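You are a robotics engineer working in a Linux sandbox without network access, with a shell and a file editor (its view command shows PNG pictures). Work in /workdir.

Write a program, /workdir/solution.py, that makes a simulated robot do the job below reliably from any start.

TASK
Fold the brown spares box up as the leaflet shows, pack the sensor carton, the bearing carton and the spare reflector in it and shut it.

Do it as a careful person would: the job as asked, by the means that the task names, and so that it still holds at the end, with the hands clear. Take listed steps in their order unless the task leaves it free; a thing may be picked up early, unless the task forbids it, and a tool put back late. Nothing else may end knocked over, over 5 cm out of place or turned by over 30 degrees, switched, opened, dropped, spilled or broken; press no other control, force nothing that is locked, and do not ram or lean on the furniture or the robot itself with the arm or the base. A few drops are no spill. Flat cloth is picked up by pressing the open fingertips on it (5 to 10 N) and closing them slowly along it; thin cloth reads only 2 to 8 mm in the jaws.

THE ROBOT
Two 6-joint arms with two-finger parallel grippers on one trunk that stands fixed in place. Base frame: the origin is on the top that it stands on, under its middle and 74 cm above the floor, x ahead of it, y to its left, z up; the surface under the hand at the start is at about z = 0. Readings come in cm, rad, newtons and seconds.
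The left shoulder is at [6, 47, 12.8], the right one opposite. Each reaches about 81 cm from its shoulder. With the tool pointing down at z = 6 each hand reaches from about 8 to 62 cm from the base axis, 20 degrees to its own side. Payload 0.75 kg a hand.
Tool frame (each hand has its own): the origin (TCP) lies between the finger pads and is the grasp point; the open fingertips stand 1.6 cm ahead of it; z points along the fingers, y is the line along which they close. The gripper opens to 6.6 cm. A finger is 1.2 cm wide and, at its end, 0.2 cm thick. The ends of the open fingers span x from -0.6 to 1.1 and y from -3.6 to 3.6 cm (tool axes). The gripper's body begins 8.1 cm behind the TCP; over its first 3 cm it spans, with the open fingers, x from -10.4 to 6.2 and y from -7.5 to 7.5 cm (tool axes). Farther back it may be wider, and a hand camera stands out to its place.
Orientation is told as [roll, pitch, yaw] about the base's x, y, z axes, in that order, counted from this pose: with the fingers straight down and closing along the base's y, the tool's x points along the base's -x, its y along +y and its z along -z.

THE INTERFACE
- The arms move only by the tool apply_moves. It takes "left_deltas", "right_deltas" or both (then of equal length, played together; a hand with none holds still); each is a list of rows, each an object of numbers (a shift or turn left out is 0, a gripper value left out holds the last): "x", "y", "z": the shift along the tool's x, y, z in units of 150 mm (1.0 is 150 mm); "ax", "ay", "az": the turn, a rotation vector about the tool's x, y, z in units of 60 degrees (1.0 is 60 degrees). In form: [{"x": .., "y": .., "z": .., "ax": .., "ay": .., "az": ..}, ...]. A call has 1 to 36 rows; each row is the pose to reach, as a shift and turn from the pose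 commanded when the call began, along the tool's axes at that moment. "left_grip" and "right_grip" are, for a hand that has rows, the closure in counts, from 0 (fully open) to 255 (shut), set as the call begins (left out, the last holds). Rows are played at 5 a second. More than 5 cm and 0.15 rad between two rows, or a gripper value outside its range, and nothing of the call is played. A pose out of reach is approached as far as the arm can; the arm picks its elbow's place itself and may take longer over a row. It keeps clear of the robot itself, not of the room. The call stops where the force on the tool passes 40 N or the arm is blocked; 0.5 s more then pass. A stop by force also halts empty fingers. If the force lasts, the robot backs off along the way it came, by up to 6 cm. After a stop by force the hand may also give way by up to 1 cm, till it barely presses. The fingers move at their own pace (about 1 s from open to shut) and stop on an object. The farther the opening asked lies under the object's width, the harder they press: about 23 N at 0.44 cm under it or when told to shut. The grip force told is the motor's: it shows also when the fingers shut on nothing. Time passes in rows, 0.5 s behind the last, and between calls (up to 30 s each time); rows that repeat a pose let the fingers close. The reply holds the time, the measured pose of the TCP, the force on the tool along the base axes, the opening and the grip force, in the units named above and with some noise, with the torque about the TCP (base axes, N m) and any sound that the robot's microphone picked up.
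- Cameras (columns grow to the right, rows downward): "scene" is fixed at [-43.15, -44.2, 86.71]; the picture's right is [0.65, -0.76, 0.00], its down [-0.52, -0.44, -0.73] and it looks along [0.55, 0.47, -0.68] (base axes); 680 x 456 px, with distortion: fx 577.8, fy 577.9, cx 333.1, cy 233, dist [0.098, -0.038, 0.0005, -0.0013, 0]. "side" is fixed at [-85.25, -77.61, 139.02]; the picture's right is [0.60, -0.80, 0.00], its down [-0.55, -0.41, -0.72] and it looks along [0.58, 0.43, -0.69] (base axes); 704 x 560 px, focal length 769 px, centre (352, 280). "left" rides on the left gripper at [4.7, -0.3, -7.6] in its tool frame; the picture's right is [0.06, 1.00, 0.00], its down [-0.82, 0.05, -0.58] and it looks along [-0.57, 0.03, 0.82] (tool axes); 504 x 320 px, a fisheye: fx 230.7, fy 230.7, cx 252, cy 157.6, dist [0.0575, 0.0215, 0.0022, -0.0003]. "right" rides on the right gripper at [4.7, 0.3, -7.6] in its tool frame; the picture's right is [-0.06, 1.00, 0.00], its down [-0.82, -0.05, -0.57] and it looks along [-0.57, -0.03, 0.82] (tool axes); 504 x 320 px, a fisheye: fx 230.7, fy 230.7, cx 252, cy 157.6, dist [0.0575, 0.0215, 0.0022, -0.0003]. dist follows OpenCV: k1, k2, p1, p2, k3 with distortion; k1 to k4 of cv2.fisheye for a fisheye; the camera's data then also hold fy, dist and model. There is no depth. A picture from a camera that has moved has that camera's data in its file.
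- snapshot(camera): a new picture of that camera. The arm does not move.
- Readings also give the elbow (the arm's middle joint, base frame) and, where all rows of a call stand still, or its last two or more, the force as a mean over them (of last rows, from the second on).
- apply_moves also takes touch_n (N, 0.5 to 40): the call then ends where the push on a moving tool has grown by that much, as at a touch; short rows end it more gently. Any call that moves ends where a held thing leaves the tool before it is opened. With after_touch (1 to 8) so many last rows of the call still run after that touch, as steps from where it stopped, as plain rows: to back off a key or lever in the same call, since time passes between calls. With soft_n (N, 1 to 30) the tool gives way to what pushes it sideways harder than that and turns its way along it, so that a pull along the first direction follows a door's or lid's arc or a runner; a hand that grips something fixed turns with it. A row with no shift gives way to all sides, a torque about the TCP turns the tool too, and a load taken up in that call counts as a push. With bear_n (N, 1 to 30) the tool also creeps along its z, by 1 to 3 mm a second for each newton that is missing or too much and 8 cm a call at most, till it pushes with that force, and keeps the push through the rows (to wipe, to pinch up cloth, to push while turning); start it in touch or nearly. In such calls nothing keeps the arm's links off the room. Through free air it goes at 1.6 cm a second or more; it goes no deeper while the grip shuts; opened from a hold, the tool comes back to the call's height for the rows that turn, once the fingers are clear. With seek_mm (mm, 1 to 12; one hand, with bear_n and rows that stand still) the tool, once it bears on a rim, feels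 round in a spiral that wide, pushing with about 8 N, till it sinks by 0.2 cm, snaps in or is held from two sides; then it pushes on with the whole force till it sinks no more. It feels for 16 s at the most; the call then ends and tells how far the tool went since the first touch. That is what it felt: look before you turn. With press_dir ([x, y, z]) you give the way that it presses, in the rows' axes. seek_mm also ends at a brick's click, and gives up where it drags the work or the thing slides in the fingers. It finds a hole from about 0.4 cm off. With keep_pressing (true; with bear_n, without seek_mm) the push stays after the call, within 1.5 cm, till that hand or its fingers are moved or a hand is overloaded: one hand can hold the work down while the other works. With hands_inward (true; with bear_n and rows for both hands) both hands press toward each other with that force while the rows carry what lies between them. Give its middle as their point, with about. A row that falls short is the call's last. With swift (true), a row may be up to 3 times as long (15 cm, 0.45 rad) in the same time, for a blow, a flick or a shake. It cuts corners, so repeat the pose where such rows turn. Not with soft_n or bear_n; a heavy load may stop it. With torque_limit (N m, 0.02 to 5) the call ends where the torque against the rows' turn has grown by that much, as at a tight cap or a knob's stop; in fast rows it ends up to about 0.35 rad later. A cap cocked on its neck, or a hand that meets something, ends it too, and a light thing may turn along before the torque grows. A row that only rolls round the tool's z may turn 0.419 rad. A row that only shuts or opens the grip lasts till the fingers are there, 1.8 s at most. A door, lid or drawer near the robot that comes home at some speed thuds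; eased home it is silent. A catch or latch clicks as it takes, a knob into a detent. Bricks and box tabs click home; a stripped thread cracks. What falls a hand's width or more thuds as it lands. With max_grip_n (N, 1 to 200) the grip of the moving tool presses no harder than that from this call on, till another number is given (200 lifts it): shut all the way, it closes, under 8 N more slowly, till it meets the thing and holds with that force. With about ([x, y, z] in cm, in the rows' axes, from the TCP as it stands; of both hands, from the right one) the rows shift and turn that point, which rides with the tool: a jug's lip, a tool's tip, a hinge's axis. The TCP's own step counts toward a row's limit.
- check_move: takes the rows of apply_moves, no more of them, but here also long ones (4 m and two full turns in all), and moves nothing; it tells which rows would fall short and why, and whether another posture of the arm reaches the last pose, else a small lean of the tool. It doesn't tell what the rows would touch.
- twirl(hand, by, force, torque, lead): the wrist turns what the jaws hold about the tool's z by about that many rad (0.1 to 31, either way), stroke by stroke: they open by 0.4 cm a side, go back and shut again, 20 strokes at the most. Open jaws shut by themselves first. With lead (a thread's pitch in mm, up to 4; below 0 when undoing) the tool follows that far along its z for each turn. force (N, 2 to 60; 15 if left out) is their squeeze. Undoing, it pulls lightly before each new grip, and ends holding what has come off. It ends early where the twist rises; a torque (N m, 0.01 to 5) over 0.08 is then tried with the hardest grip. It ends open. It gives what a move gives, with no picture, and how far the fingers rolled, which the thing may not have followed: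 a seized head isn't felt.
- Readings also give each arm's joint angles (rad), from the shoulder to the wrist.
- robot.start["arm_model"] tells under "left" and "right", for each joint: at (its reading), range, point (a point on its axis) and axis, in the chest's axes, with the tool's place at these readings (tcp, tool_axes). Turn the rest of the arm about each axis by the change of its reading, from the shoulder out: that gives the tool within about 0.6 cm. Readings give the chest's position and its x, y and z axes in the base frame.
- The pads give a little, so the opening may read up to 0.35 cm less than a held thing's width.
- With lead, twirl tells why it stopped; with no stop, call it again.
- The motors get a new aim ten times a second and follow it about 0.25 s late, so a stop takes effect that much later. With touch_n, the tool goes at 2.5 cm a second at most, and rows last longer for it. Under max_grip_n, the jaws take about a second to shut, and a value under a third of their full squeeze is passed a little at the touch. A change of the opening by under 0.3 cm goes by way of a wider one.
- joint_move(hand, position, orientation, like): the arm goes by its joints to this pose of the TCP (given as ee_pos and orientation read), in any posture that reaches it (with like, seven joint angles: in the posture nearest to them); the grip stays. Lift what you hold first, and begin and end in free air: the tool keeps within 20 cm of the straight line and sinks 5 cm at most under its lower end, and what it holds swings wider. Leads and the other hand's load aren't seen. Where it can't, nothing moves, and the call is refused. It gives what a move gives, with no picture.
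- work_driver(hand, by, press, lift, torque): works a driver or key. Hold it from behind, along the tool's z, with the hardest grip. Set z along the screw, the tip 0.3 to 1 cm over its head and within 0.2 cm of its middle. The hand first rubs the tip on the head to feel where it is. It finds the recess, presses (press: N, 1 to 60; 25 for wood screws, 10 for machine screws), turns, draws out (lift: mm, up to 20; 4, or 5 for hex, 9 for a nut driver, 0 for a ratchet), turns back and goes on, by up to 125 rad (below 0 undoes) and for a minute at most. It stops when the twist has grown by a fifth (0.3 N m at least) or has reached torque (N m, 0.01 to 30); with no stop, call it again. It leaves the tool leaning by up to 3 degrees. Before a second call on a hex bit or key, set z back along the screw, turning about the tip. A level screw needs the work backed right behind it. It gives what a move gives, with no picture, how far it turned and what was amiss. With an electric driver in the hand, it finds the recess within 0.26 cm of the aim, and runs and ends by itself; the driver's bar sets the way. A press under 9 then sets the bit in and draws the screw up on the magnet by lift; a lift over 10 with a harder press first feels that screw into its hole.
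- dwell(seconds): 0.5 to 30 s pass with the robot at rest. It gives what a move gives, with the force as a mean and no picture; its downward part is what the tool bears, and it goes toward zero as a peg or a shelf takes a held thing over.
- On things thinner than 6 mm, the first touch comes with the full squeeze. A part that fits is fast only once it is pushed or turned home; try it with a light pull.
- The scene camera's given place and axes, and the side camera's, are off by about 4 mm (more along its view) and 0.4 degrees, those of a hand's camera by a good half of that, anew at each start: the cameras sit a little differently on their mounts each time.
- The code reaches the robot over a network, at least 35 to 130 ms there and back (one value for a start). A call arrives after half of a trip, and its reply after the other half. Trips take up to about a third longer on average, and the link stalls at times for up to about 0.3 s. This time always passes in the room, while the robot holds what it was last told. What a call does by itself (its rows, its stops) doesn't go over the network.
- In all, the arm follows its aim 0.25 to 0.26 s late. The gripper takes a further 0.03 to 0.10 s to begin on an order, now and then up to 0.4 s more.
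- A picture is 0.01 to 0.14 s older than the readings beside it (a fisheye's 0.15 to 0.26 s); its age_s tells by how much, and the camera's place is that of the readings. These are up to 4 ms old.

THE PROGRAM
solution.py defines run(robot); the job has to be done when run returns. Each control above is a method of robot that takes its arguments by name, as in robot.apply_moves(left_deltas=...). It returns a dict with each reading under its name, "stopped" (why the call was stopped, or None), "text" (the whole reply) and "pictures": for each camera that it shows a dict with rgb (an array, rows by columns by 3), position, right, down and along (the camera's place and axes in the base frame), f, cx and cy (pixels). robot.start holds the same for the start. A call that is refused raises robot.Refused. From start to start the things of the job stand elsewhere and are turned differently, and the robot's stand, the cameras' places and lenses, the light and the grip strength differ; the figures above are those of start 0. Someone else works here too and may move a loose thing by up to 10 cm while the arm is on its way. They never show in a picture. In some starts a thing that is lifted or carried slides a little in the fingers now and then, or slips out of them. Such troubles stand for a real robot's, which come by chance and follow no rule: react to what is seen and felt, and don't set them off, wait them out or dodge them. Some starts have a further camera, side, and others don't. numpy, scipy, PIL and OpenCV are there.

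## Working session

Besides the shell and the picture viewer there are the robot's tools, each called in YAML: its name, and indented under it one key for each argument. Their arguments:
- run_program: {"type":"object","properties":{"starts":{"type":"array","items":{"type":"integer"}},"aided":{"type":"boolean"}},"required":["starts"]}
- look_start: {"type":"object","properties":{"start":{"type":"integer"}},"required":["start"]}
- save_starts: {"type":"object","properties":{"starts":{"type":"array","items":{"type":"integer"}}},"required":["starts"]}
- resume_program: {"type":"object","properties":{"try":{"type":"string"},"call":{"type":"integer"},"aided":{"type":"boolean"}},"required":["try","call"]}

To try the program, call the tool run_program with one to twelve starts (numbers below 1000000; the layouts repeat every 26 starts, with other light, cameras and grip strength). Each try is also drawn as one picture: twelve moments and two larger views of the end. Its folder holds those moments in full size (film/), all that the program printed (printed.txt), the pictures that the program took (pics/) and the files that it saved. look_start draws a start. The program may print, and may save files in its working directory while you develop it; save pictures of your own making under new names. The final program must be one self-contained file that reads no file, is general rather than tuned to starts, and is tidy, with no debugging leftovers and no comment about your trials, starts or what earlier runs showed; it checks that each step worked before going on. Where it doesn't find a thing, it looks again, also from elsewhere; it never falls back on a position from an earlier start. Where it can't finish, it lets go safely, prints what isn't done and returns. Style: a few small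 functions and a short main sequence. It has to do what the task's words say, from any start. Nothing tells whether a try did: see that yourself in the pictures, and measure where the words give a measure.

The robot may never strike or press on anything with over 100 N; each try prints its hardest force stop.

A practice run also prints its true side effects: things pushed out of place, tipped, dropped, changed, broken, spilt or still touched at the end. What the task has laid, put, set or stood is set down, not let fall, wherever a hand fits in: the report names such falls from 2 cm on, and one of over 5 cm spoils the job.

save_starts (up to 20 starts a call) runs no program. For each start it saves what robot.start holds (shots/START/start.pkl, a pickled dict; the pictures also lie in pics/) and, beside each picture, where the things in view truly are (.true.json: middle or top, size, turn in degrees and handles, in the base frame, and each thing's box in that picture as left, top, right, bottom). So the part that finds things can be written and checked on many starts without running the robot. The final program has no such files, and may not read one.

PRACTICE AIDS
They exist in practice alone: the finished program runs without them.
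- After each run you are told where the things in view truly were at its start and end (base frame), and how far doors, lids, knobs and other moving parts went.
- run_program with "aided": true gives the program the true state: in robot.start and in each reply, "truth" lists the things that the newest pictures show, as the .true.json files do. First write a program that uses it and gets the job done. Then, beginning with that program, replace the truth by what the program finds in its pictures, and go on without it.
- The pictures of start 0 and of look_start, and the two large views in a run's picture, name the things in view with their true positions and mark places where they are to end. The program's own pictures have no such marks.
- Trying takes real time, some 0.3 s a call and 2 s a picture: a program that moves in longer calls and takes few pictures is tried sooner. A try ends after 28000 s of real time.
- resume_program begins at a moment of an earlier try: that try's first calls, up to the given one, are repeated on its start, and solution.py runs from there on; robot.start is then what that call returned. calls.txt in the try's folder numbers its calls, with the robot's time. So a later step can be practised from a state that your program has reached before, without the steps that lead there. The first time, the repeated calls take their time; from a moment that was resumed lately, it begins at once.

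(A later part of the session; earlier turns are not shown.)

View /workdir/pics/z0.png

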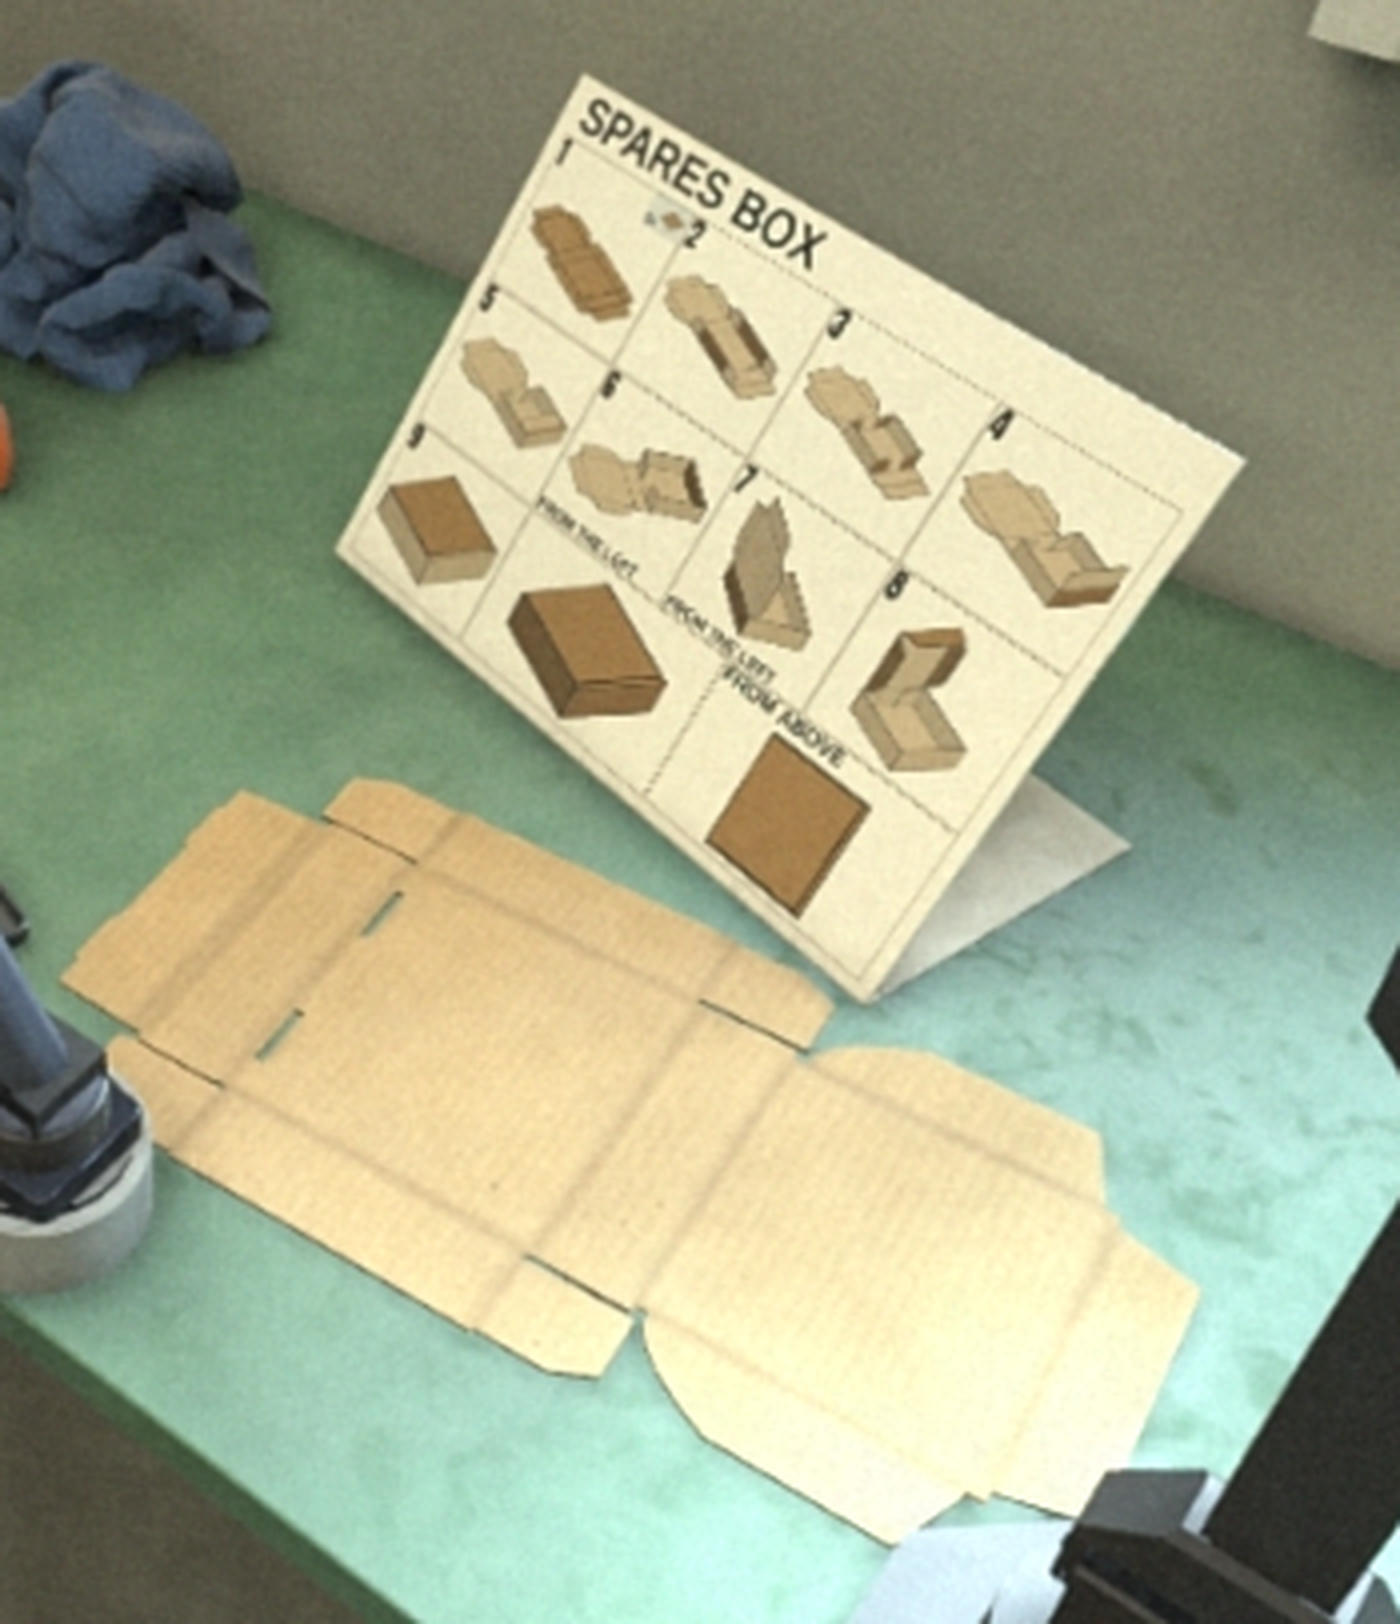

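```bash
cd /workdir; cat > tab.py <<'E'
import json,glob,pickle,numpy as np
P={}
for s in range(26):
    T={}
    for f in glob.glob(f'shots/{s}/pics/*.true.json'):
        for t in json.load(open(f))['things']: T[t['name']]=t
    d=pickle.load(open(f'shots/{s}/start.pkl','rb'))
    b=T['brown spares box']
    g=lambda n:(T[n]['centre'][:2],T[n].get('yaw')) if n in T else None
    print(s,'box',g('brown spares box'),b['size'],'bear',g('bearing carton'),'leaf',g('leaflet'),'cam',d['pictures']['scene']['position'].round(), [n for n in T if not n.startswith('brown') and n not in ('sensor carton','bearing carton','spare reflector','leaflet','spares tray','orange wiper','blue t-shirt')])
    a=np.radians(b['yaw']);R=np.array([[np.cos(a),-np.sin(a),0],[np.sin(a),np.cos(a),0],[0,0,1]]);c=np.array(b['centre']);c[2]=0
    for n,t in T.items():
        if 'moves' in t:
            P.setdefault(n,[]).append(np.r_[R.T@(t['centre']-c),R.T@(t['pivot']-c),R.T@t['axis'],t['now'],t['shut_open'],R.T@(t['handles'][0]-c) if 'handles' in t else [0,0,0]])
np.set_printoptions(precision=2,suppress=True,linewidth=200)
for n,v in P.items(): print(n[17:].ljust(16),len(v),np.mean(v,0), np.std(v,0).max().round(2))
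E
python3 tab.py
python3 -c "
from PIL import Image
W=Image.new('RGB',(680*3,456*3))
for i in range(9):
    W.paste(Image.open(f'shots/{i+1}/pics/000_scene.png').resize((680,456)),(i%3*680,i//3*456))
W.save('pics/m1.png')"
```

```text
0 box ([19.5, -9.6], -175.0) [17.3, 16.3, 0.3] bear ([8.3, 25.0], -14.0) leaf ([48.7, -5.2], -106.0) cam [-43. -44.  87.] []
1 box ([10.5, -16.2], 169.0) [17.3, 16.3, 0.3] bear ([5.8, 22.7], 2.0) leaf ([43.3, -7.2], -98.0) cam [-40.  65.  74.] []
2 box ([19.4, -12.6], -166.0) [17.3, 16.3, 0.3] bear ([16.7, 21.6], 100.0) leaf ([47.3, -12.2], -83.0) cam [-20.  53.  75.] []
3 box ([12.8, -22.0], 171.0) [17.3, 16.3, 0.3] bear ([14.1, 24.0], 176.0) leaf ([48.3, -19.1], -86.0) cam [-33.   3. 143.] []
4 box ([13.9, -18.1], -169.0) [17.3, 16.3, 0.3] bear ([34.0, 13.0], 110.0) leaf ([49.0, -21.3], -89.0) cam [-28.  39.  71.] []
5 box ([20.8, -12.3], -170.0) [17.3, 16.3, 0.3] bear ([9.6, 23.6], 178.0) leaf ([47.1, -11.3], -79.0) cam [-48.  68. 112.] []
6 box ([11.3, -23.0], -144.0) [17.3, 16.3, 0.3] bear ([26.0, 12.3], 109.0) leaf ([50.0, -22.7], -80.0) cam [-26.  49.  62.] []
7 box ([7.3, -16.9], 167.0) [17.3, 16.3, 0.3] bear ([17.8, 14.9], -80.0) leaf ([47.4, -14.0], -100.0) cam [-21.  40.  78.] []
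8 box ([11.3, -17.6], 148.0) [17.3, 16.3, 0.3] bear ([19.6, 15.7], -84.0) leaf ([46.9, -22.7], -96.0) cam [-20.  39.  81.] []
9 box ([17.3, -22.3], -175.0) [17.3, 16.3, 0.3] bear ([26.7, 12.4], -91.0) leaf ([48.7, -24.8], -94.0) cam [-36.  44. 107.] []
10 box ([13.4, -18.6], -155.0) [17.3, 16.3, 0.3] bear ([20.9, 21.1], 179.0) leaf ([48.2, -16.0], -74.0) cam [-37.  37.  78.] []
11 box ([13.7, -15.3], 174.0) [17.3, 16.3, 0.3] bear ([22.6, 15.2], 113.0) leaf ([48.0, -24.8], -106.0) cam [-6. 44. 79.] []
12 box ([12.9, -14.2], -179.0) [17.3, 16.3, 0.3] bear ([13.8, 21.1], -78.0) leaf ([44.0, -13.6], -81.0) cam [-30.  38.  98.] []
13 box ([7.9, -15.1], -178.0) [17.3, 16.3, 0.3] bear ([24.5, 16.0], 109.0) leaf ([48.2, -26.8], -74.0) cam [-26.  21.  90.] []
14 box ([12.0, -19.4], 166.0) [17.3, 16.3, 0.3] bear ([25.7, 13.6], -87.0) leaf ([49.9, -19.0], -93.0) cam [-5. 37. 82.] []
15 box ([15.8, -18.7], -177.0) [17.3, 16.3, 0.3] bear ([12.0, 21.0], 1.0) leaf ([48.2, -18.6], -82.0) cam [-29.  36.  97.] []
16 box ([15.7, 1.9], 179.0) [17.3, 16.3, 0.3] bear ([33.6, 28.8], 78.0) leaf ([48.7, -7.1], -79.0) cam [-23.  51.  76.] []
17 box ([10.3, -19.7], 172.0) [17.3, 16.3, 0.3] bear ([17.0, 14.9], 93.0) leaf ([47.4, -16.3], -103.0) cam [-14.  58.  66.] []
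18 box ([17.6, -16.5], 154.0) [17.3, 16.3, 0.3] bear ([27.4, 16.6], -81.0) leaf ([47.0, -27.9], -92.0) cam [-20.  49.  66.] []
19 box ([17.9, -19.7], 142.0) [17.3, 16.3, 0.3] bear ([15.2, 16.5], 8.0) leaf ([48.2, -20.0], -88.0) cam [-38.  75. 146.] []
20 box ([15.2, -18.1], -174.0) [17.3, 16.3, 0.3] bear ([14.7, 14.7], -96.0) leaf ([49.0, -14.8], -94.0) cam [-34.  44.  68.] []
21 box ([16.1, -13.6], -178.0) [17.3, 16.3, 0.3] bear ([17.8, 22.4], 81.0) leaf ([49.9, -12.4], -94.0) cam [-21.  63.  61.] []
22 box ([16.8, -16.8], 151.0) [17.3, 16.3, 0.3] bear ([20.7, 18.3], -177.0) leaf ([48.0, -8.1], -93.0) cam [-21.  48.  74.] []
23 box ([18.3, -20.4], 145.0) [17.3, 16.3, 0.3] bear ([12.8, 23.4], -178.0) leaf ([49.4, -24.5], -89.0) cam [-32.  57.  65.] []
24 box ([16.3, -11.5], 178.0) [17.3, 16.3, 0.3] bear ([13.2, 25.7], 88.0) leaf ([49.7, -12.0], -94.0) cam [-28.  56.  87.] []
25 box ([22.7, -13.7], 179.0) [17.3, 16.3, 0.3] bear ([15.9, 16.3], -88.0) leaf ([48.3, -22.6], -100.0) cam [-22.  46.  77.] []
lid flap         4 [ 0.03 30.21  0.2   0.02 28.24  0.2   1.    0.    0.    0.   90.    0.    0.01 31.43  0.2 ] 0.19
left lid wing    17 [-10.06  20.9    0.2   -8.22  20.62   0.2   -0.     1.     0.     0.    90.     0.   -11.42  22.03   0.2 ] 0.13
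lid              5 [ 0.02 20.59  0.2  -0.   12.94  0.2   1.    0.    0.    0.   90.    0.    0.    0.    0.  ] 0.1
left back ear    25 [-11.03  10.52   0.2  -11.11   7.81   0.2    1.    -0.     0.     0.    90.     0.   -10.07  12.56   0.2 ] 0.09
right lid wing   3 [10.1  20.88  0.2   8.27 20.58  0.2  -0.   -1.    0.    0.   90.    0.   11.49 21.98  0.2 ] 0.11
back wall        20 [-0.   10.57  0.2   0.01  8.15  0.2   1.    0.    0.    0.   90.    0.    0.    0.    0.  ] 0.06
left side        26 [-11.05  -0.02   0.2   -8.64  -0.01   0.2   -0.     1.     0.     0.    90.     0.     0.     0.     0.  ] 0.07
left front ear   22 [-11.04 -10.76   0.2  -11.12  -7.83   0.2   -1.    -0.     0.     0.    90.     0.   -10.06 -13.02   0.2 ] 0.09
front wall       22 [  0.02 -10.58   0.2    0.01  -8.15   0.2   -1.    -0.     0.     0.    90.     0.     0.     0.     0.  ] 0.07
wall top         22 [  0.01 -13.31   0.2    0.02 -12.95   0.2   -1.    -0.     0.     0.    90.     0.     0.     0.     0.  ] 0.08
inner wall       21 [  0.01 -16.01   0.2    0.01 -13.64   0.2   -1.    -0.     0.     0.    90.     0.     0.01 -17.58   0.2 ] 0.11
right front ear  10 [ 11.06 -10.74   0.2   11.16  -7.8    0.2   -1.    -0.     0.     0.    90.     0.    10.64 -13.04   0.2 ] 0.08
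right side       4 [11.08 -0.    0.2   8.65  0.02  0.2   0.   -1.    0.    0.   90.    0.    0.    0.    0.  ] 0.04
right back ear   1 [11.08 10.43  0.2  11.2   7.67  0.2   1.   -0.    0.    0.   90.    0.   10.72 12.43  0.2 ] 0.0
```

View /workdir/pics/m1.png

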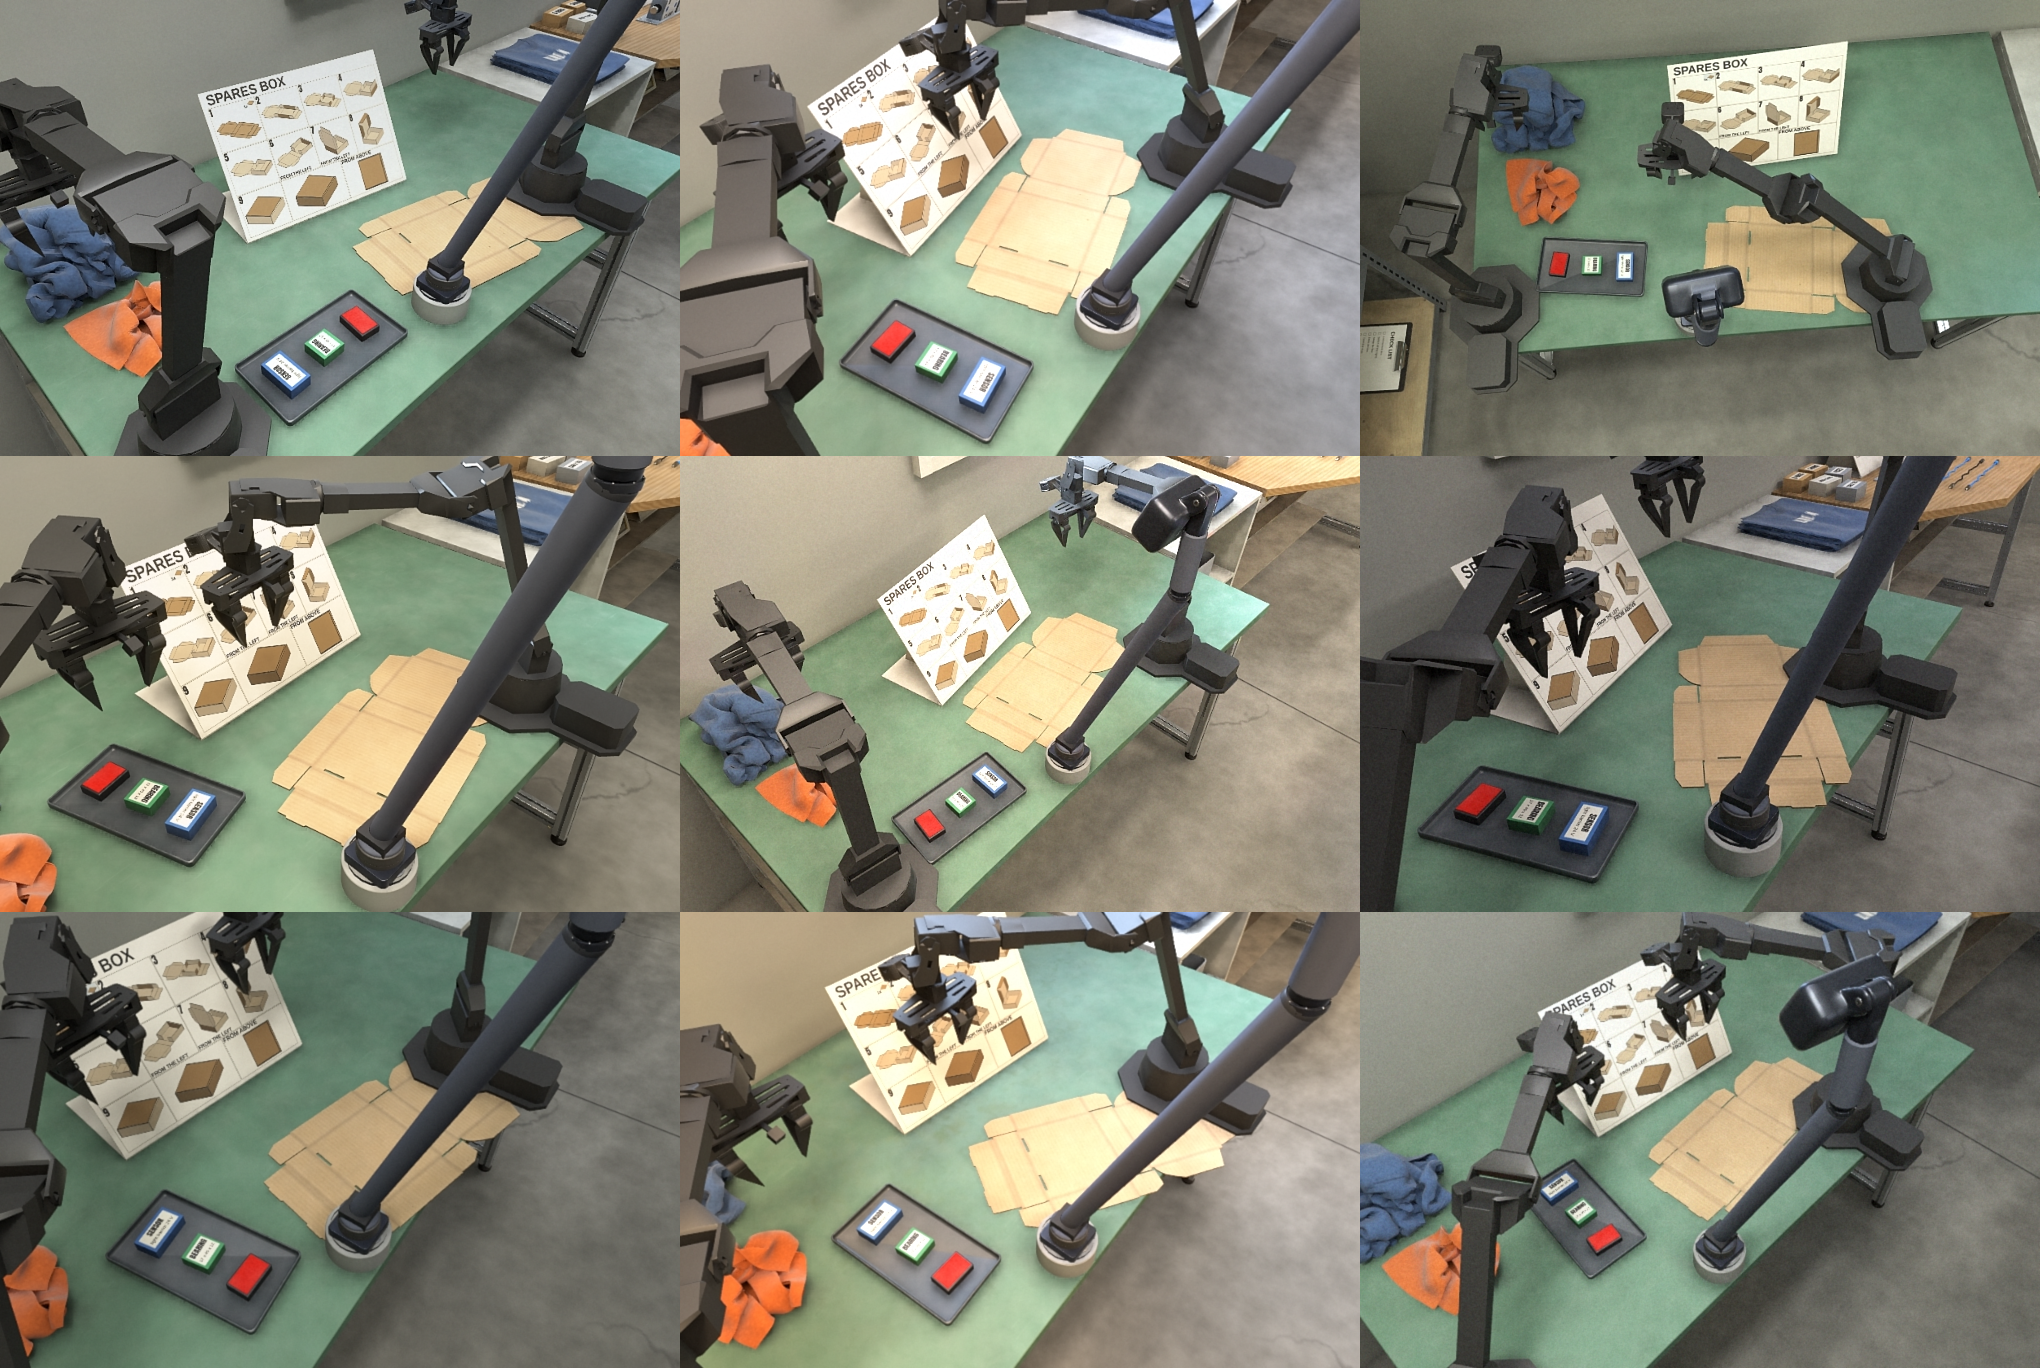

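```bash
cd /workdir; mkdir -p dev; cat > dev/lib0.py <<'E'
import numpy as np, cv2, time, pickle
from scipy.spatial.transform import Rotation as Rot
R0 = np.diag([-1.0, 1.0, -1.0])
def rpy2R(o): return Rot.from_euler('xyz', o).as_matrix() @ R0
def R2rpy(R): return Rot.from_matrix(R @ R0).as_euler('xyz')
def rz(d): return Rot.from_euler('z', d, degrees=True).as_matrix()
def ry(d): return Rot.from_euler('y', d, degrees=True).as_matrix()
def rx(d): return Rot.from_euler('x', d, degrees=True).as_matrix()
np.set_printoptions(precision=2, suppress=True, linewidth=200)
class Bot:
    def __init__(s, robot):
        s.r = robot; s.last = robot.start
        s.cmd = {h: s.pose(h) for h in ('left', 'right')}
        s.n = 0
    def pose(s, h): return np.array(s.last[h + '_ee_pos'], float), rpy2R(s.last[h + '_orientation'])
    def rows(s, h, poses):
        p0, Q = s.cmd[h]; out = []
        for p, R in poses:
            d = Q.T @ (p - p0) / 15; a = Rot.from_matrix(Q.T @ R).as_rotvec() / np.radians(60)
            out.append(dict(zip(('x', 'y', 'z', 'ax', 'ay', 'az'), map(float, np.r_[d, a]))))
        return out
    def dense(s, h, way, step, turn):
        p0, Q = s.cmd[h]; out = []
        for p, R in way:
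            p = np.array(p, float)
            a = Rot.from_matrix(Q.T @ R).as_rotvec()
            n = max(1, int(np.ceil(max(np.linalg.norm(p - p0) / step, np.linalg.norm(a) / turn))))
            out += [(p0 + (p - p0) * k / n, Q @ Rot.from_rotvec(a * k / n).as_matrix()) for k in range(1, n + 1)]
            p0, Q = p, R
        return out
    def go(s, step=3.0, turn=0.12, grip={}, left=None, right=None, **kw):
        P = {h: s.dense(h, w, step, turn) for h, w in (('left', left), ('right', right)) if w}
        n = max(map(len, P.values()))
        for h in P: P[h] += [P[h][-1]] * (n - len(P[h]))
        for i in range(0, n, 36):
            a = {h + '_deltas': s.rows(h, P[h][i:i + 36]) for h in P}
            a.update({h + '_grip': g for h, g in grip.items()})
            s.last = s.r.apply_moves(**a, **kw)
            for h in P: s.cmd[h] = P[h][i:i + 36][-1]
            if s.last['stopped']:
                print('STOP', s.last['stopped'])
                for h in P: s.cmd[h] = s.pose(h)
                return False
        return True
    def show(s, h, tag=''):
        p, R = s.pose(h); c, Q = s.cmd[h]
        print(tag, h, 't', s.last['time_s'], 'p', p, 'err', p - c, np.degrees(Rot.from_matrix(R @ Q.T).as_rotvec()), 'F', s.last[h + '_force'], 'op', s.last[h + '_opening'])
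    def snap(s, cam, tag=None):
        r = s.r.snapshot(camera=cam); s.last = r
        s.n += 1
        pickle.dump(dict(r), open(f'{tag or s.n}_{cam}.pkl', 'wb'))
        return r
E
cat > dev/e1.py <<'E'
def run(robot):
    b = Bot(robot)
    print([a for a in dir(robot) if not a.startswith('_')])
    print([t['name'] for t in robot.start['truth']])
    t = time.time()
    b.go(right=[([25, -40, 28], R0), ([22, -10, 28], ry(20) @ R0)])
    print(time.time() - t, b.last.keys(), b.last['pictures'].keys()); print(b.last['text'])
    print([t['name'] for t in b.last.get('truth', [])])
    b.show('right')
    r = b.snap('right'); print(r['text'], r.keys()); print([t['name'] for t in b.last.get('truth', [])])
    b.go(right=[([30, -2, 22], rz(-16) @ ry(-25) @ R0)]); b.show('right'); b.snap('right')
    b.go(right=[([36, 5, 20], rz(-16) @ ry(-25) @ R0)]); b.show('right'); b.snap('right')
    b.go(right=[([31, -12, 20], rz(-16) @ ry(-25) @ R0)]); b.show('right'); b.snap('right')
    b.go(right=[([20, -15, 16], rz(90) @ ry(20) @ R0)]); b.show('right'); b.snap('right')
    b.go(right=[([20, -2, 8], rz(90) @ ry(20) @ R0)]); b.show('right'); b.snap('right')
    b.go(right=[([22, -28, 12], rz(90) @ ry(20) @ R0)]); b.show('right'); b.snap('right')
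    b.go(right=[([22, -10, 10], rz(0) @ R0)], left=[([30, 30, 25], R0), ([22, 8, 15], rz(-90) @ ry(-55) @ R0)]); b.show('right'); b.show('left'); b.snap('left')
    b.go(right=[([22, -10, 10], rz(90) @ R0)]); b.snap('left')
    b.go(right=[([22, -10, 10], rz(90) @ R0)], grip={'right': 255}); b.snap('left'); b.snap('right');b.snap('scene')
    print(robot.check_move(left_deltas=[{'z': 4.0}])['text'])
    print(robot.check_move(left_deltas=[{'z': 0.0}]))
E
cat dev/lib0.py dev/e1.py > solution.py
```

```text
(no output)
```

run_program:
  starts: [0]
  aided: true

```text
start 0: the program ran to its end; ended at 28 s after 24 calls; force stops 0; side effects: none; picture: runs/003_start0/film.png
truly, at the start (base frame, cm): brown spares box middle [19.5, -9.6, 0.2], turned -175.0 degrees; sensor carton middle [10.7, 32.7, 1.5], turned -14.0 degrees; brown spares box inside top [19.5, -9.7, 0.3], turned -175.0 degrees; bearing carton middle [8.3, 25.0, 1.4], turned -14.0 degrees; spare reflector middle [5.9, 17.4, 1.3], turned -21.0 degrees; orange wiper middle [35.2, 45.7, 1.9], its own corners [[25.3, 43.6, 2.6], [26.5, 51.3, 0.1], [45.1, 55.6, 0.1], [32.3, 41.2, 1.0]], 28% lying open; brown spares box lid flap middle [22.2, -39.7, 0.2], turned to 0.0 degrees (shut 90.0, open 0.0); brown spares box left lid wing middle [31.4, -29.5, 0.2], turned to 0.0 degrees (shut 90.0, open 0.0); blue t-shirt middle [57.2, 47.6, 4.6], its own corners (two of the hem, then the upper outer ends) [[47.3, 51.9, 0.2], [50.5, 50.0, 0.1], [47.5, 43.6, 3.1], [47.5, 45.1, 0.4]], the middle of its top edge [63.0, 45.4, 7.9], 13% lying open; brown spares box lid middle [21.3, -30.1, 0.2], turned to 0.0 degrees (shut 90.0, open 0.0); brown spares box left back ear middle [31.4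, -19.0, 0.2], turned to 0.0 degrees (shut 90.0, open 0.0); brown spares box right lid wing middle [11.4, -31.3, 0.2], turned to 0.0 degrees (shut 90.0, open 0.0); brown spares box back wall middle [20.4, -20.1, 0.2], turned to -0.0 degrees (shut 90.0, open 0.0); spares tray middle [8.3, 25.0, 0.7], turned -17.0 degrees; brown spares box left side middle [30.5, -8.6, 0.2], turned to 0.0 degrees (shut 90.0, open 0.0); leaflet middle [48.7, -5.2, 13.3], turned -106.0 degrees
truly, at the end (base frame, cm): brown spares box middle [19.5, -9.6, 0.2], turned -175.0 degrees; sensor carton middle [10.7, 32.7, 1.5], turned -14.0 degrees; brown spares box inside top [19.5, -9.7, 0.3], turned -175.0 degrees; bearing carton middle [8.3, 25.0, 1.4], turned -14.0 degrees; spare reflector middle [5.9, 17.4, 1.3], turned -21.0 degrees; brown spares box back wall middle [20.4, -20.1, 0.2], turned to -0.0 degrees (shut 90.0, open 0.0); brown spares box right side middle [8.5, -10.5, 0.2], turned to 0.0 degrees (shut 90.0, open 0.0); brown spares box left side middle [30.5, -8.6, 0.2], turned to 0.0 degrees (shut 90.0, open 0.0); brown spares box right back ear middle [9.4, -21.0, 0.2], turned to 0.0 degrees (shut 90.0, open 0.0); brown spares box left back ear middle [31.4, -19.0, 0.2], turned to 0.0 degrees (shut 90.0, open 0.0); brown spares box inner wall middle [18.1, 6.4, 0.2], turned to 0.0 degrees (shut 90.0, open 0.0); brown spares box wall top middle [18.3, 3.7, 0.2], turned to -0.0 degrees (shut 90.0, open 0.0); brown spares box front wall middle [18.6, 1.0, 0.2], turned to -0.0 degrees (shut 90.0, open 0.0); brown spares box left front ear middle [29.6, 2.1, 0.2], turned to -0.0 degrees (shut 90.0, open 0.0); brown spares box lid middle [21.3, -30.1, 0.2], turned to 0.0 degrees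 (shut 90.0, open 0.0); brown spares box right front ear middle [7.5, 0.2, 0.2], turned to -0.0 degrees (shut 90.0, open 0.0)
truly, parts that move: brown spares box lid flap turns from 90 (shut) to 0 (open) degrees: 0 at the start, 0 to 0 on the way, 0 at the end; brown spares box left lid wing turns from 90 (shut) to 0 (open) degrees: 0 at the start, 0 to 0 on the way, 0 at the end; brown spares box lid turns from 90 (shut) to 0 (open) degrees: 0 at the start, 0 to 0 on the way, 0 at the end; brown spares box left back ear turns from 90 (shut) to 0 (open) degrees: 0 at the start, 0 to 0 on the way, 0 at the end; brown spares box right lid wing turns from 90 (shut) to 0 (open) degrees: 0 at the start, 0 to 0 on the way, 0 at the end; brown spares box back wall turns from 90 (shut) to 0 (open) degrees: -0 at the start, -0 to -0 on the way, -0 at the end; brown spares box left side turns from 90 (shut) to 0 (open) degrees: 0 at the start, 0 to 0 on the way, 0 at the end; brown spares box front wall turns from 90 (shut) to 0 (open) degrees: -0 at the start, -0 to -0 on the way, -0 at the end
op': [19.5, -9.7, 0.3], 'size': [14.6, 12.6], 'yaw': -175.0}, {'name': 'bearing carton', 'centre': [8.3, 25.0, 1.4], 'size': [4.6, 4.6, 2.0], 'yaw': -14.0, 'tilt': 0, 'foot_top_z': [0.4, 2.4]}, {'name': 'spare reflector', 'centre': [5.9, 17.4, 1.3], 'size': [6.0, 4.0, 1.8], 'yaw': -21.0, 'tilt': 0, 'foot_top_z': [0.4, 2.2]}, {'name': 'brown spares box back wall', 'centre': [20.4, -20.1, 0.2], 'moves': 'turns', 'axis': [-1.0, -0.09, 0.0], 'pivot': [20.2, -17.7, 0.2], 'now': -0.0, 'shut_open': [90.0, 0.0]}, {'name': 'brown spares box right side', 'centre': [8.5, -10.5, 0.2], 'moves': 'turns', 'axis': [-0.09, 1.0, 0.0], 'pivot': [10.9, -10.3, 0.2], 'now': 0.0, 'shut_open': [90.0, 0.0]},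 {'name': 'brown spares box left side', 'centre': [30.5, -8.6, 0.2], 'moves': 'turns', 'axis': [0.09, -1.0, 0.0], 'pivot': [28.1, -8.8, 0.2], 'now': 0.0, 'shut_open': [90.0, 0.0]}, {'name': 'brown spares box right back ear', 'centre': [9.4, -21.0, 0.2], 'handles': [[10.0, -23.0, 0.2]], 'moves': 'turns', 'axis': [-1.0, -0.09, 0.0], 'pivot': [9.1, -18.3, 0.2], 'now': 0.0, 'shut_open': [90.0, 0.0]}, {'name': 'brown spares box left back ear', 'centre': [31.4, -19.0, 0.2], 'handles': [[30.7, -21.2, 0.2]], 'moves': 'turns', 'axis': [-1.0, -0.09, 0.0], 'pivot': [31.3, -16.4, 0.2], 'now': 0.0, 'shut_open': [90.0, 0.0]}, {'name': 'brown spares box inner wall', 'centre': [18.1, 6.4, 0.2], 'handles': [[17.9, 7.9, 0.2]], 'moves': 'turns', 'axis': [1.0, 0.09, 0.0], 'pivot': [18.3, 4.0, 0.2], 'now': 0.0, 'shut_open': [90.0, 0.0]}, {'name': 'brown spares box wall top', 'centre': [18.3, 3.7, 0.2], 'moves': 'turns', 'axis': [1.0, 0.09, 0.0], 'pivot': [18.3, 3.4, 0.2], 'now': -0.0, 'shut_open': [90.0, 0.0]}, {'name': 'brown spares box front wall', 'centre': [18.6, 1.0, 0.2], 'moves': 'turns', 'axis': [1.0, 0.09, 0.0], 'pivot': [18.8, -1.4, 0.2], 'now': -0.0, 'shut_open': [90.0, 0.0]}, {'name': 'brown spares box left front ear', 'centre': [29.6, 2.1, 0.2], 'handles': [[28.4, 4.3, 0.2]], 'moves': 'turns', 'axis': [1.0, 0.09, 0.0], 'pivot': [29.9, -0.8, 0.2], 'now': -0.0, 'shut_open': [90.0, 0.0]}, {'name': 'brown spares box lid', 'centre': [21.3, -30.1, 0.2], 'moves': 'turns', 'axis': [-1.0, -0.09, 0.0], 'pivot': [20.7, -22.5, 0.2], 'now': 0.0, 'shut_open': [90.0, 0.0]}, {'name': 'brown spares box right front ear', 'centre': [7.5, 0.2, 0.2], 'handles': [[7.8, 2.5, 0.2]], 'moves': 'turns', 'axis': [1.0, 0.09, 0.0], 'pivot': [7.7, -2.8, 0.2], 'now': -0.0, 'shut_open': [90.0, 0.0]}], 'pictures':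 {}}
```

```bash
cd /workdir/runs/003_start0; ls . pics film; cut -c1-600 printed.txt | head -90; cat calls.txt | cut -c1-150 | head -5
```

```text
.:
10_left.pkl
11_right.pkl
12_scene.pkl
1_right.pkl
2_right.pkl
3_right.pkl
4_right.pkl
5_right.pkl
6_right.pkl
7_right.pkl
8_left.pkl
9_left.pkl
calls.txt
film
film.png
pics
printed.txt
solution.py

film:
00_0s.png
01_6s.png
02_6s.png
03_13s.png
04_13s.png
05_22s.png
06_22s.png
07_27s.png
08_27s.png
09_28s.png
10_28s.png
11_28s.png

pics:
000_left.json
000_left.png
000_right.json
000_right.png
000_scene.json
000_scene.png
000_side.json
000_side.png
002_right.json
002_right.png
005_right.json
005_right.png
007_right.json
007_right.png
009_right.json
009_right.png
012_right.json
012_right.png
014_right.json
014_right.png
016_right.json
016_right.png
019_left.json
019_left.png
021_left.json
021_left.png
024_left.json
024_left.png
025_right.json
025_right.png
026_scene.json
026_scene.png
['Refused', 'start']
['brown spares box', 'sensor carton', 'brown spares box inside', 'bearing carton', 'spare reflector', 'orange wiper', 'brown spares box lid flap', 'brown spares box left lid wing', 'blue t-shirt', 'brown spares box lid', 'brown spares box left back ear', 'brown spares box right lid wing', 'brown spares box back wall', 'spares tray', 'brown spares box left side', 'leaflet']
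2.1046645641326904 dict_keys(['stopped', 'text', 'time_s', 'left_ee_pos', 'left_orientation', 'left_force', 'left_torque', 'left_opening', 'left_grasp_force', 'left_joint angles', 'left_elbow', 'right_ee_pos', 'right_orientation', 'right_force', 'right_torque', 'right_opening', 'right_grasp_force', 'right_joint angles', 'right_elbow', "right joints allow a turn about the tool's z of", 'chest position', 'chest axes', 'truth', 'pictures']) dict_keys([])
time_s: 4.0
left_ee_pos: [33.71, 46.98, 24.31]
left_orientation: [-0.002, 0.021, 0.0]
left_force: [-1.4, -0.4, 0.2]
left_torque: [-0.02, -0.03, -0.01]
left_opening: 6.61
left_grasp_force: 0.2
left_joint angles: [0.0, -0.257, 0.0, 1.798, 0.002, 1.623, 0.0]
left_elbow: [4.1, 46.99, 43.3]
right_ee_pos: [21.96, -10.12, 27.56]
right_orientation: [-0.019, 0.337, -0.005]
right_force: [-2.1, -2.7, -1.9]
right_torque: [0.05, -0.05, 0.03]
right_opening: 6.61
right_grasp_force: 0.1
right_joint angles: [1.026, 0.29, 0.0, 1.061, 0.302, 1.97, 1.121]
right_elbow: [13.39, -34.79, 39.91]
right joints allow a turn about the tool's z of: [1.92, -4.189]
chest position: [0.01, -0.01, 12.81]
chest axes: [[1.0, 0.0, 0.0], [0.0, 1.0, 0.0], [0.0, 0.0, 1.0]]
['brown spares box', 'sensor carton', 'brown spares box inside', 'bearing carton', 'spare reflector', 'orange wiper', 'brown spares box left side', 'brown spares box back wall', 'brown spares box front wall', 'brown spares box left back ear', 'brown spares box right side', 'blue t-shirt', 'brown spares box left front ear', 'brown spares box wall top', 'brown spares box right back ear', 'brown spares box inner wall']
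 right t 4.0 p [ 21.96 -10.12  27.56] err [-0.04 -0.12 -0.44] [-1.03 -0.69  0.08] F [-2.1, -2.7, -1.9] op 6.61
taken dict_keys(['stopped', 'text', 'taken', 'truth', 'pictures'])
['brown spares box', 'sensor carton', 'brown spares box inside', 'bearing carton', 'spare reflector', 'orange wiper', 'brown spares box left side', 'brown spares box back wall', 'brown spares box front wall', 'brown spares box left back ear', 'brown spares box right side', 'blue t-shirt', 'brown spares box left front ear', 'brown spares box wall top', 'brown spares box right back ear', 'brown spares box inner wall']
 right t 6.0 p [29.94 -2.3  21.56] err [-0.06 -0.3  -0.44] [-1.27  0.08  0.23] F [-1.7, -5.1, -1.2] op 6.61
 right t 7.2 p [33.4   1.7  20.44] err [-2.6  -3.3   0.44] [-0.93 -0.25  0.14] F [-1.0, -3.5, -0.5] op 6.61
 right t 9.3 p [ 28.4  -14.91  20.09] err [-2.6  -2.91  0.09] [-1.18 -0.19  0.48] F [0.5, 2.4, 1.1] op 6.61
 right t 13.3 p [ 17.51 -18.21  16.79] err [-2.49 -3.21  0.79] [ 0.11 -1.24 -0.57] F [0.2, 0.3, 1.3] op 6.61
 right t 15.1 p [17.75 -5.72  8.37] err [-2.25 -3.72  0.37] [-1.09 -0.64  0.14] F [-0.4, -3.2, -0.1] op 6.61
 right t 17.5 p [ 19.44 -30.82  12.63] err [-2.56 -2.82  0.63] [-0.4  -0.54 -0.19] F [0.2, 0.9, 0.3] op 6.61
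 right t 22.3 p [ 19.53 -13.72  10.5 ] err [-2.47 -3.72  0.5 ] [-1.2  -0.46  0.11] F [-1.2, -2.7, -0.4] op 6.61
 left t 22.3 p [22.31  8.11 15.2 ] err [0.31 0.11 0.2 ] [ 0.57 -0.63  0.59] F [0.0, -0.6, 0.8] op 6.61
left hand would fall short: row 1 (row 1: joint 2 at its end (1 is at the shoulder); short by 20.9 cm and 0.0 rad; no clear posture reaches the last pose from here)
{'stopped': None, 'text': 'every row is in reach', 'every row is in reach': '', 'truth': [{'name': 'brown spares box', 'centre': [19.5, -9.6, 0.2], 'size': [17.3, 16.3, 0.3], 'yaw': -175.0, 'tilt': 0, 'foot_top_z': [0.0, 0.3]}, {'name': 'sensor carton', 'centre': [10.7, 32.7, 1.5], 'size': [7.0, 4.0, 2.2], 'yaw': -14.0, 'tilt': 0, 'foot_top_z': [0.4, 2.6]}, {'name': 'brown spares box inside', 'top': [19.5, -9.7, 0.3], 'size': [14.6, 12.6], 'yaw': -175.0}, {'name': 'bearing carton', 'centre': [8.3, 25.0, 1.4], 'size': [4.6, 4.6, 2.0], 'yaw': -14.0, 'tilt': 0, 'foot_top_z': [0.4, 2.4]}, {'name':
1 4.0 s apply_moves
2 4.0 s snapshot
3 6.0 s apply_moves
4 6.0 s snapshot
5 7.2 s apply_moves
```

```bash
cd /workdir; cat > dev/mont.py <<'E'
import sys
from PIL import Image, ImageDraw
def mont(out, files, cols, w):
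    ims=[Image.open(f).convert('RGB') for f in files]
    h=max(int(i.height*w/i.width) for i in ims)
    W=Image.new('RGB',(w*cols,h*((len(ims)+cols-1)//cols)))
    for k,(i,f) in enumerate(zip(ims,files)):
        j=i.resize((w,int(i.height*w/i.width)),Image.LANCZOS); ImageDraw.Draw(j).text((3,3),f.split('/')[-1],fill=(255,255,0))
        W.paste(j,(k%cols*w,k//cols*h))
    W.save(out)
if __name__=='__main__':
    mont(sys.argv[1],sys.argv[4:],int(sys.argv[2]),int(sys.argv[3]))
E
P=runs/003_start0/pics; python3 dev/mont.py pics/m.png 3 660 $P/002_right.png $P/005_right.png $P/009_right.png $P/012_right.png $P/014_right.png $P/019_left.png $P/021_left.png $P/024_left.png $P/025_right.png
```

```text
(no output)
```

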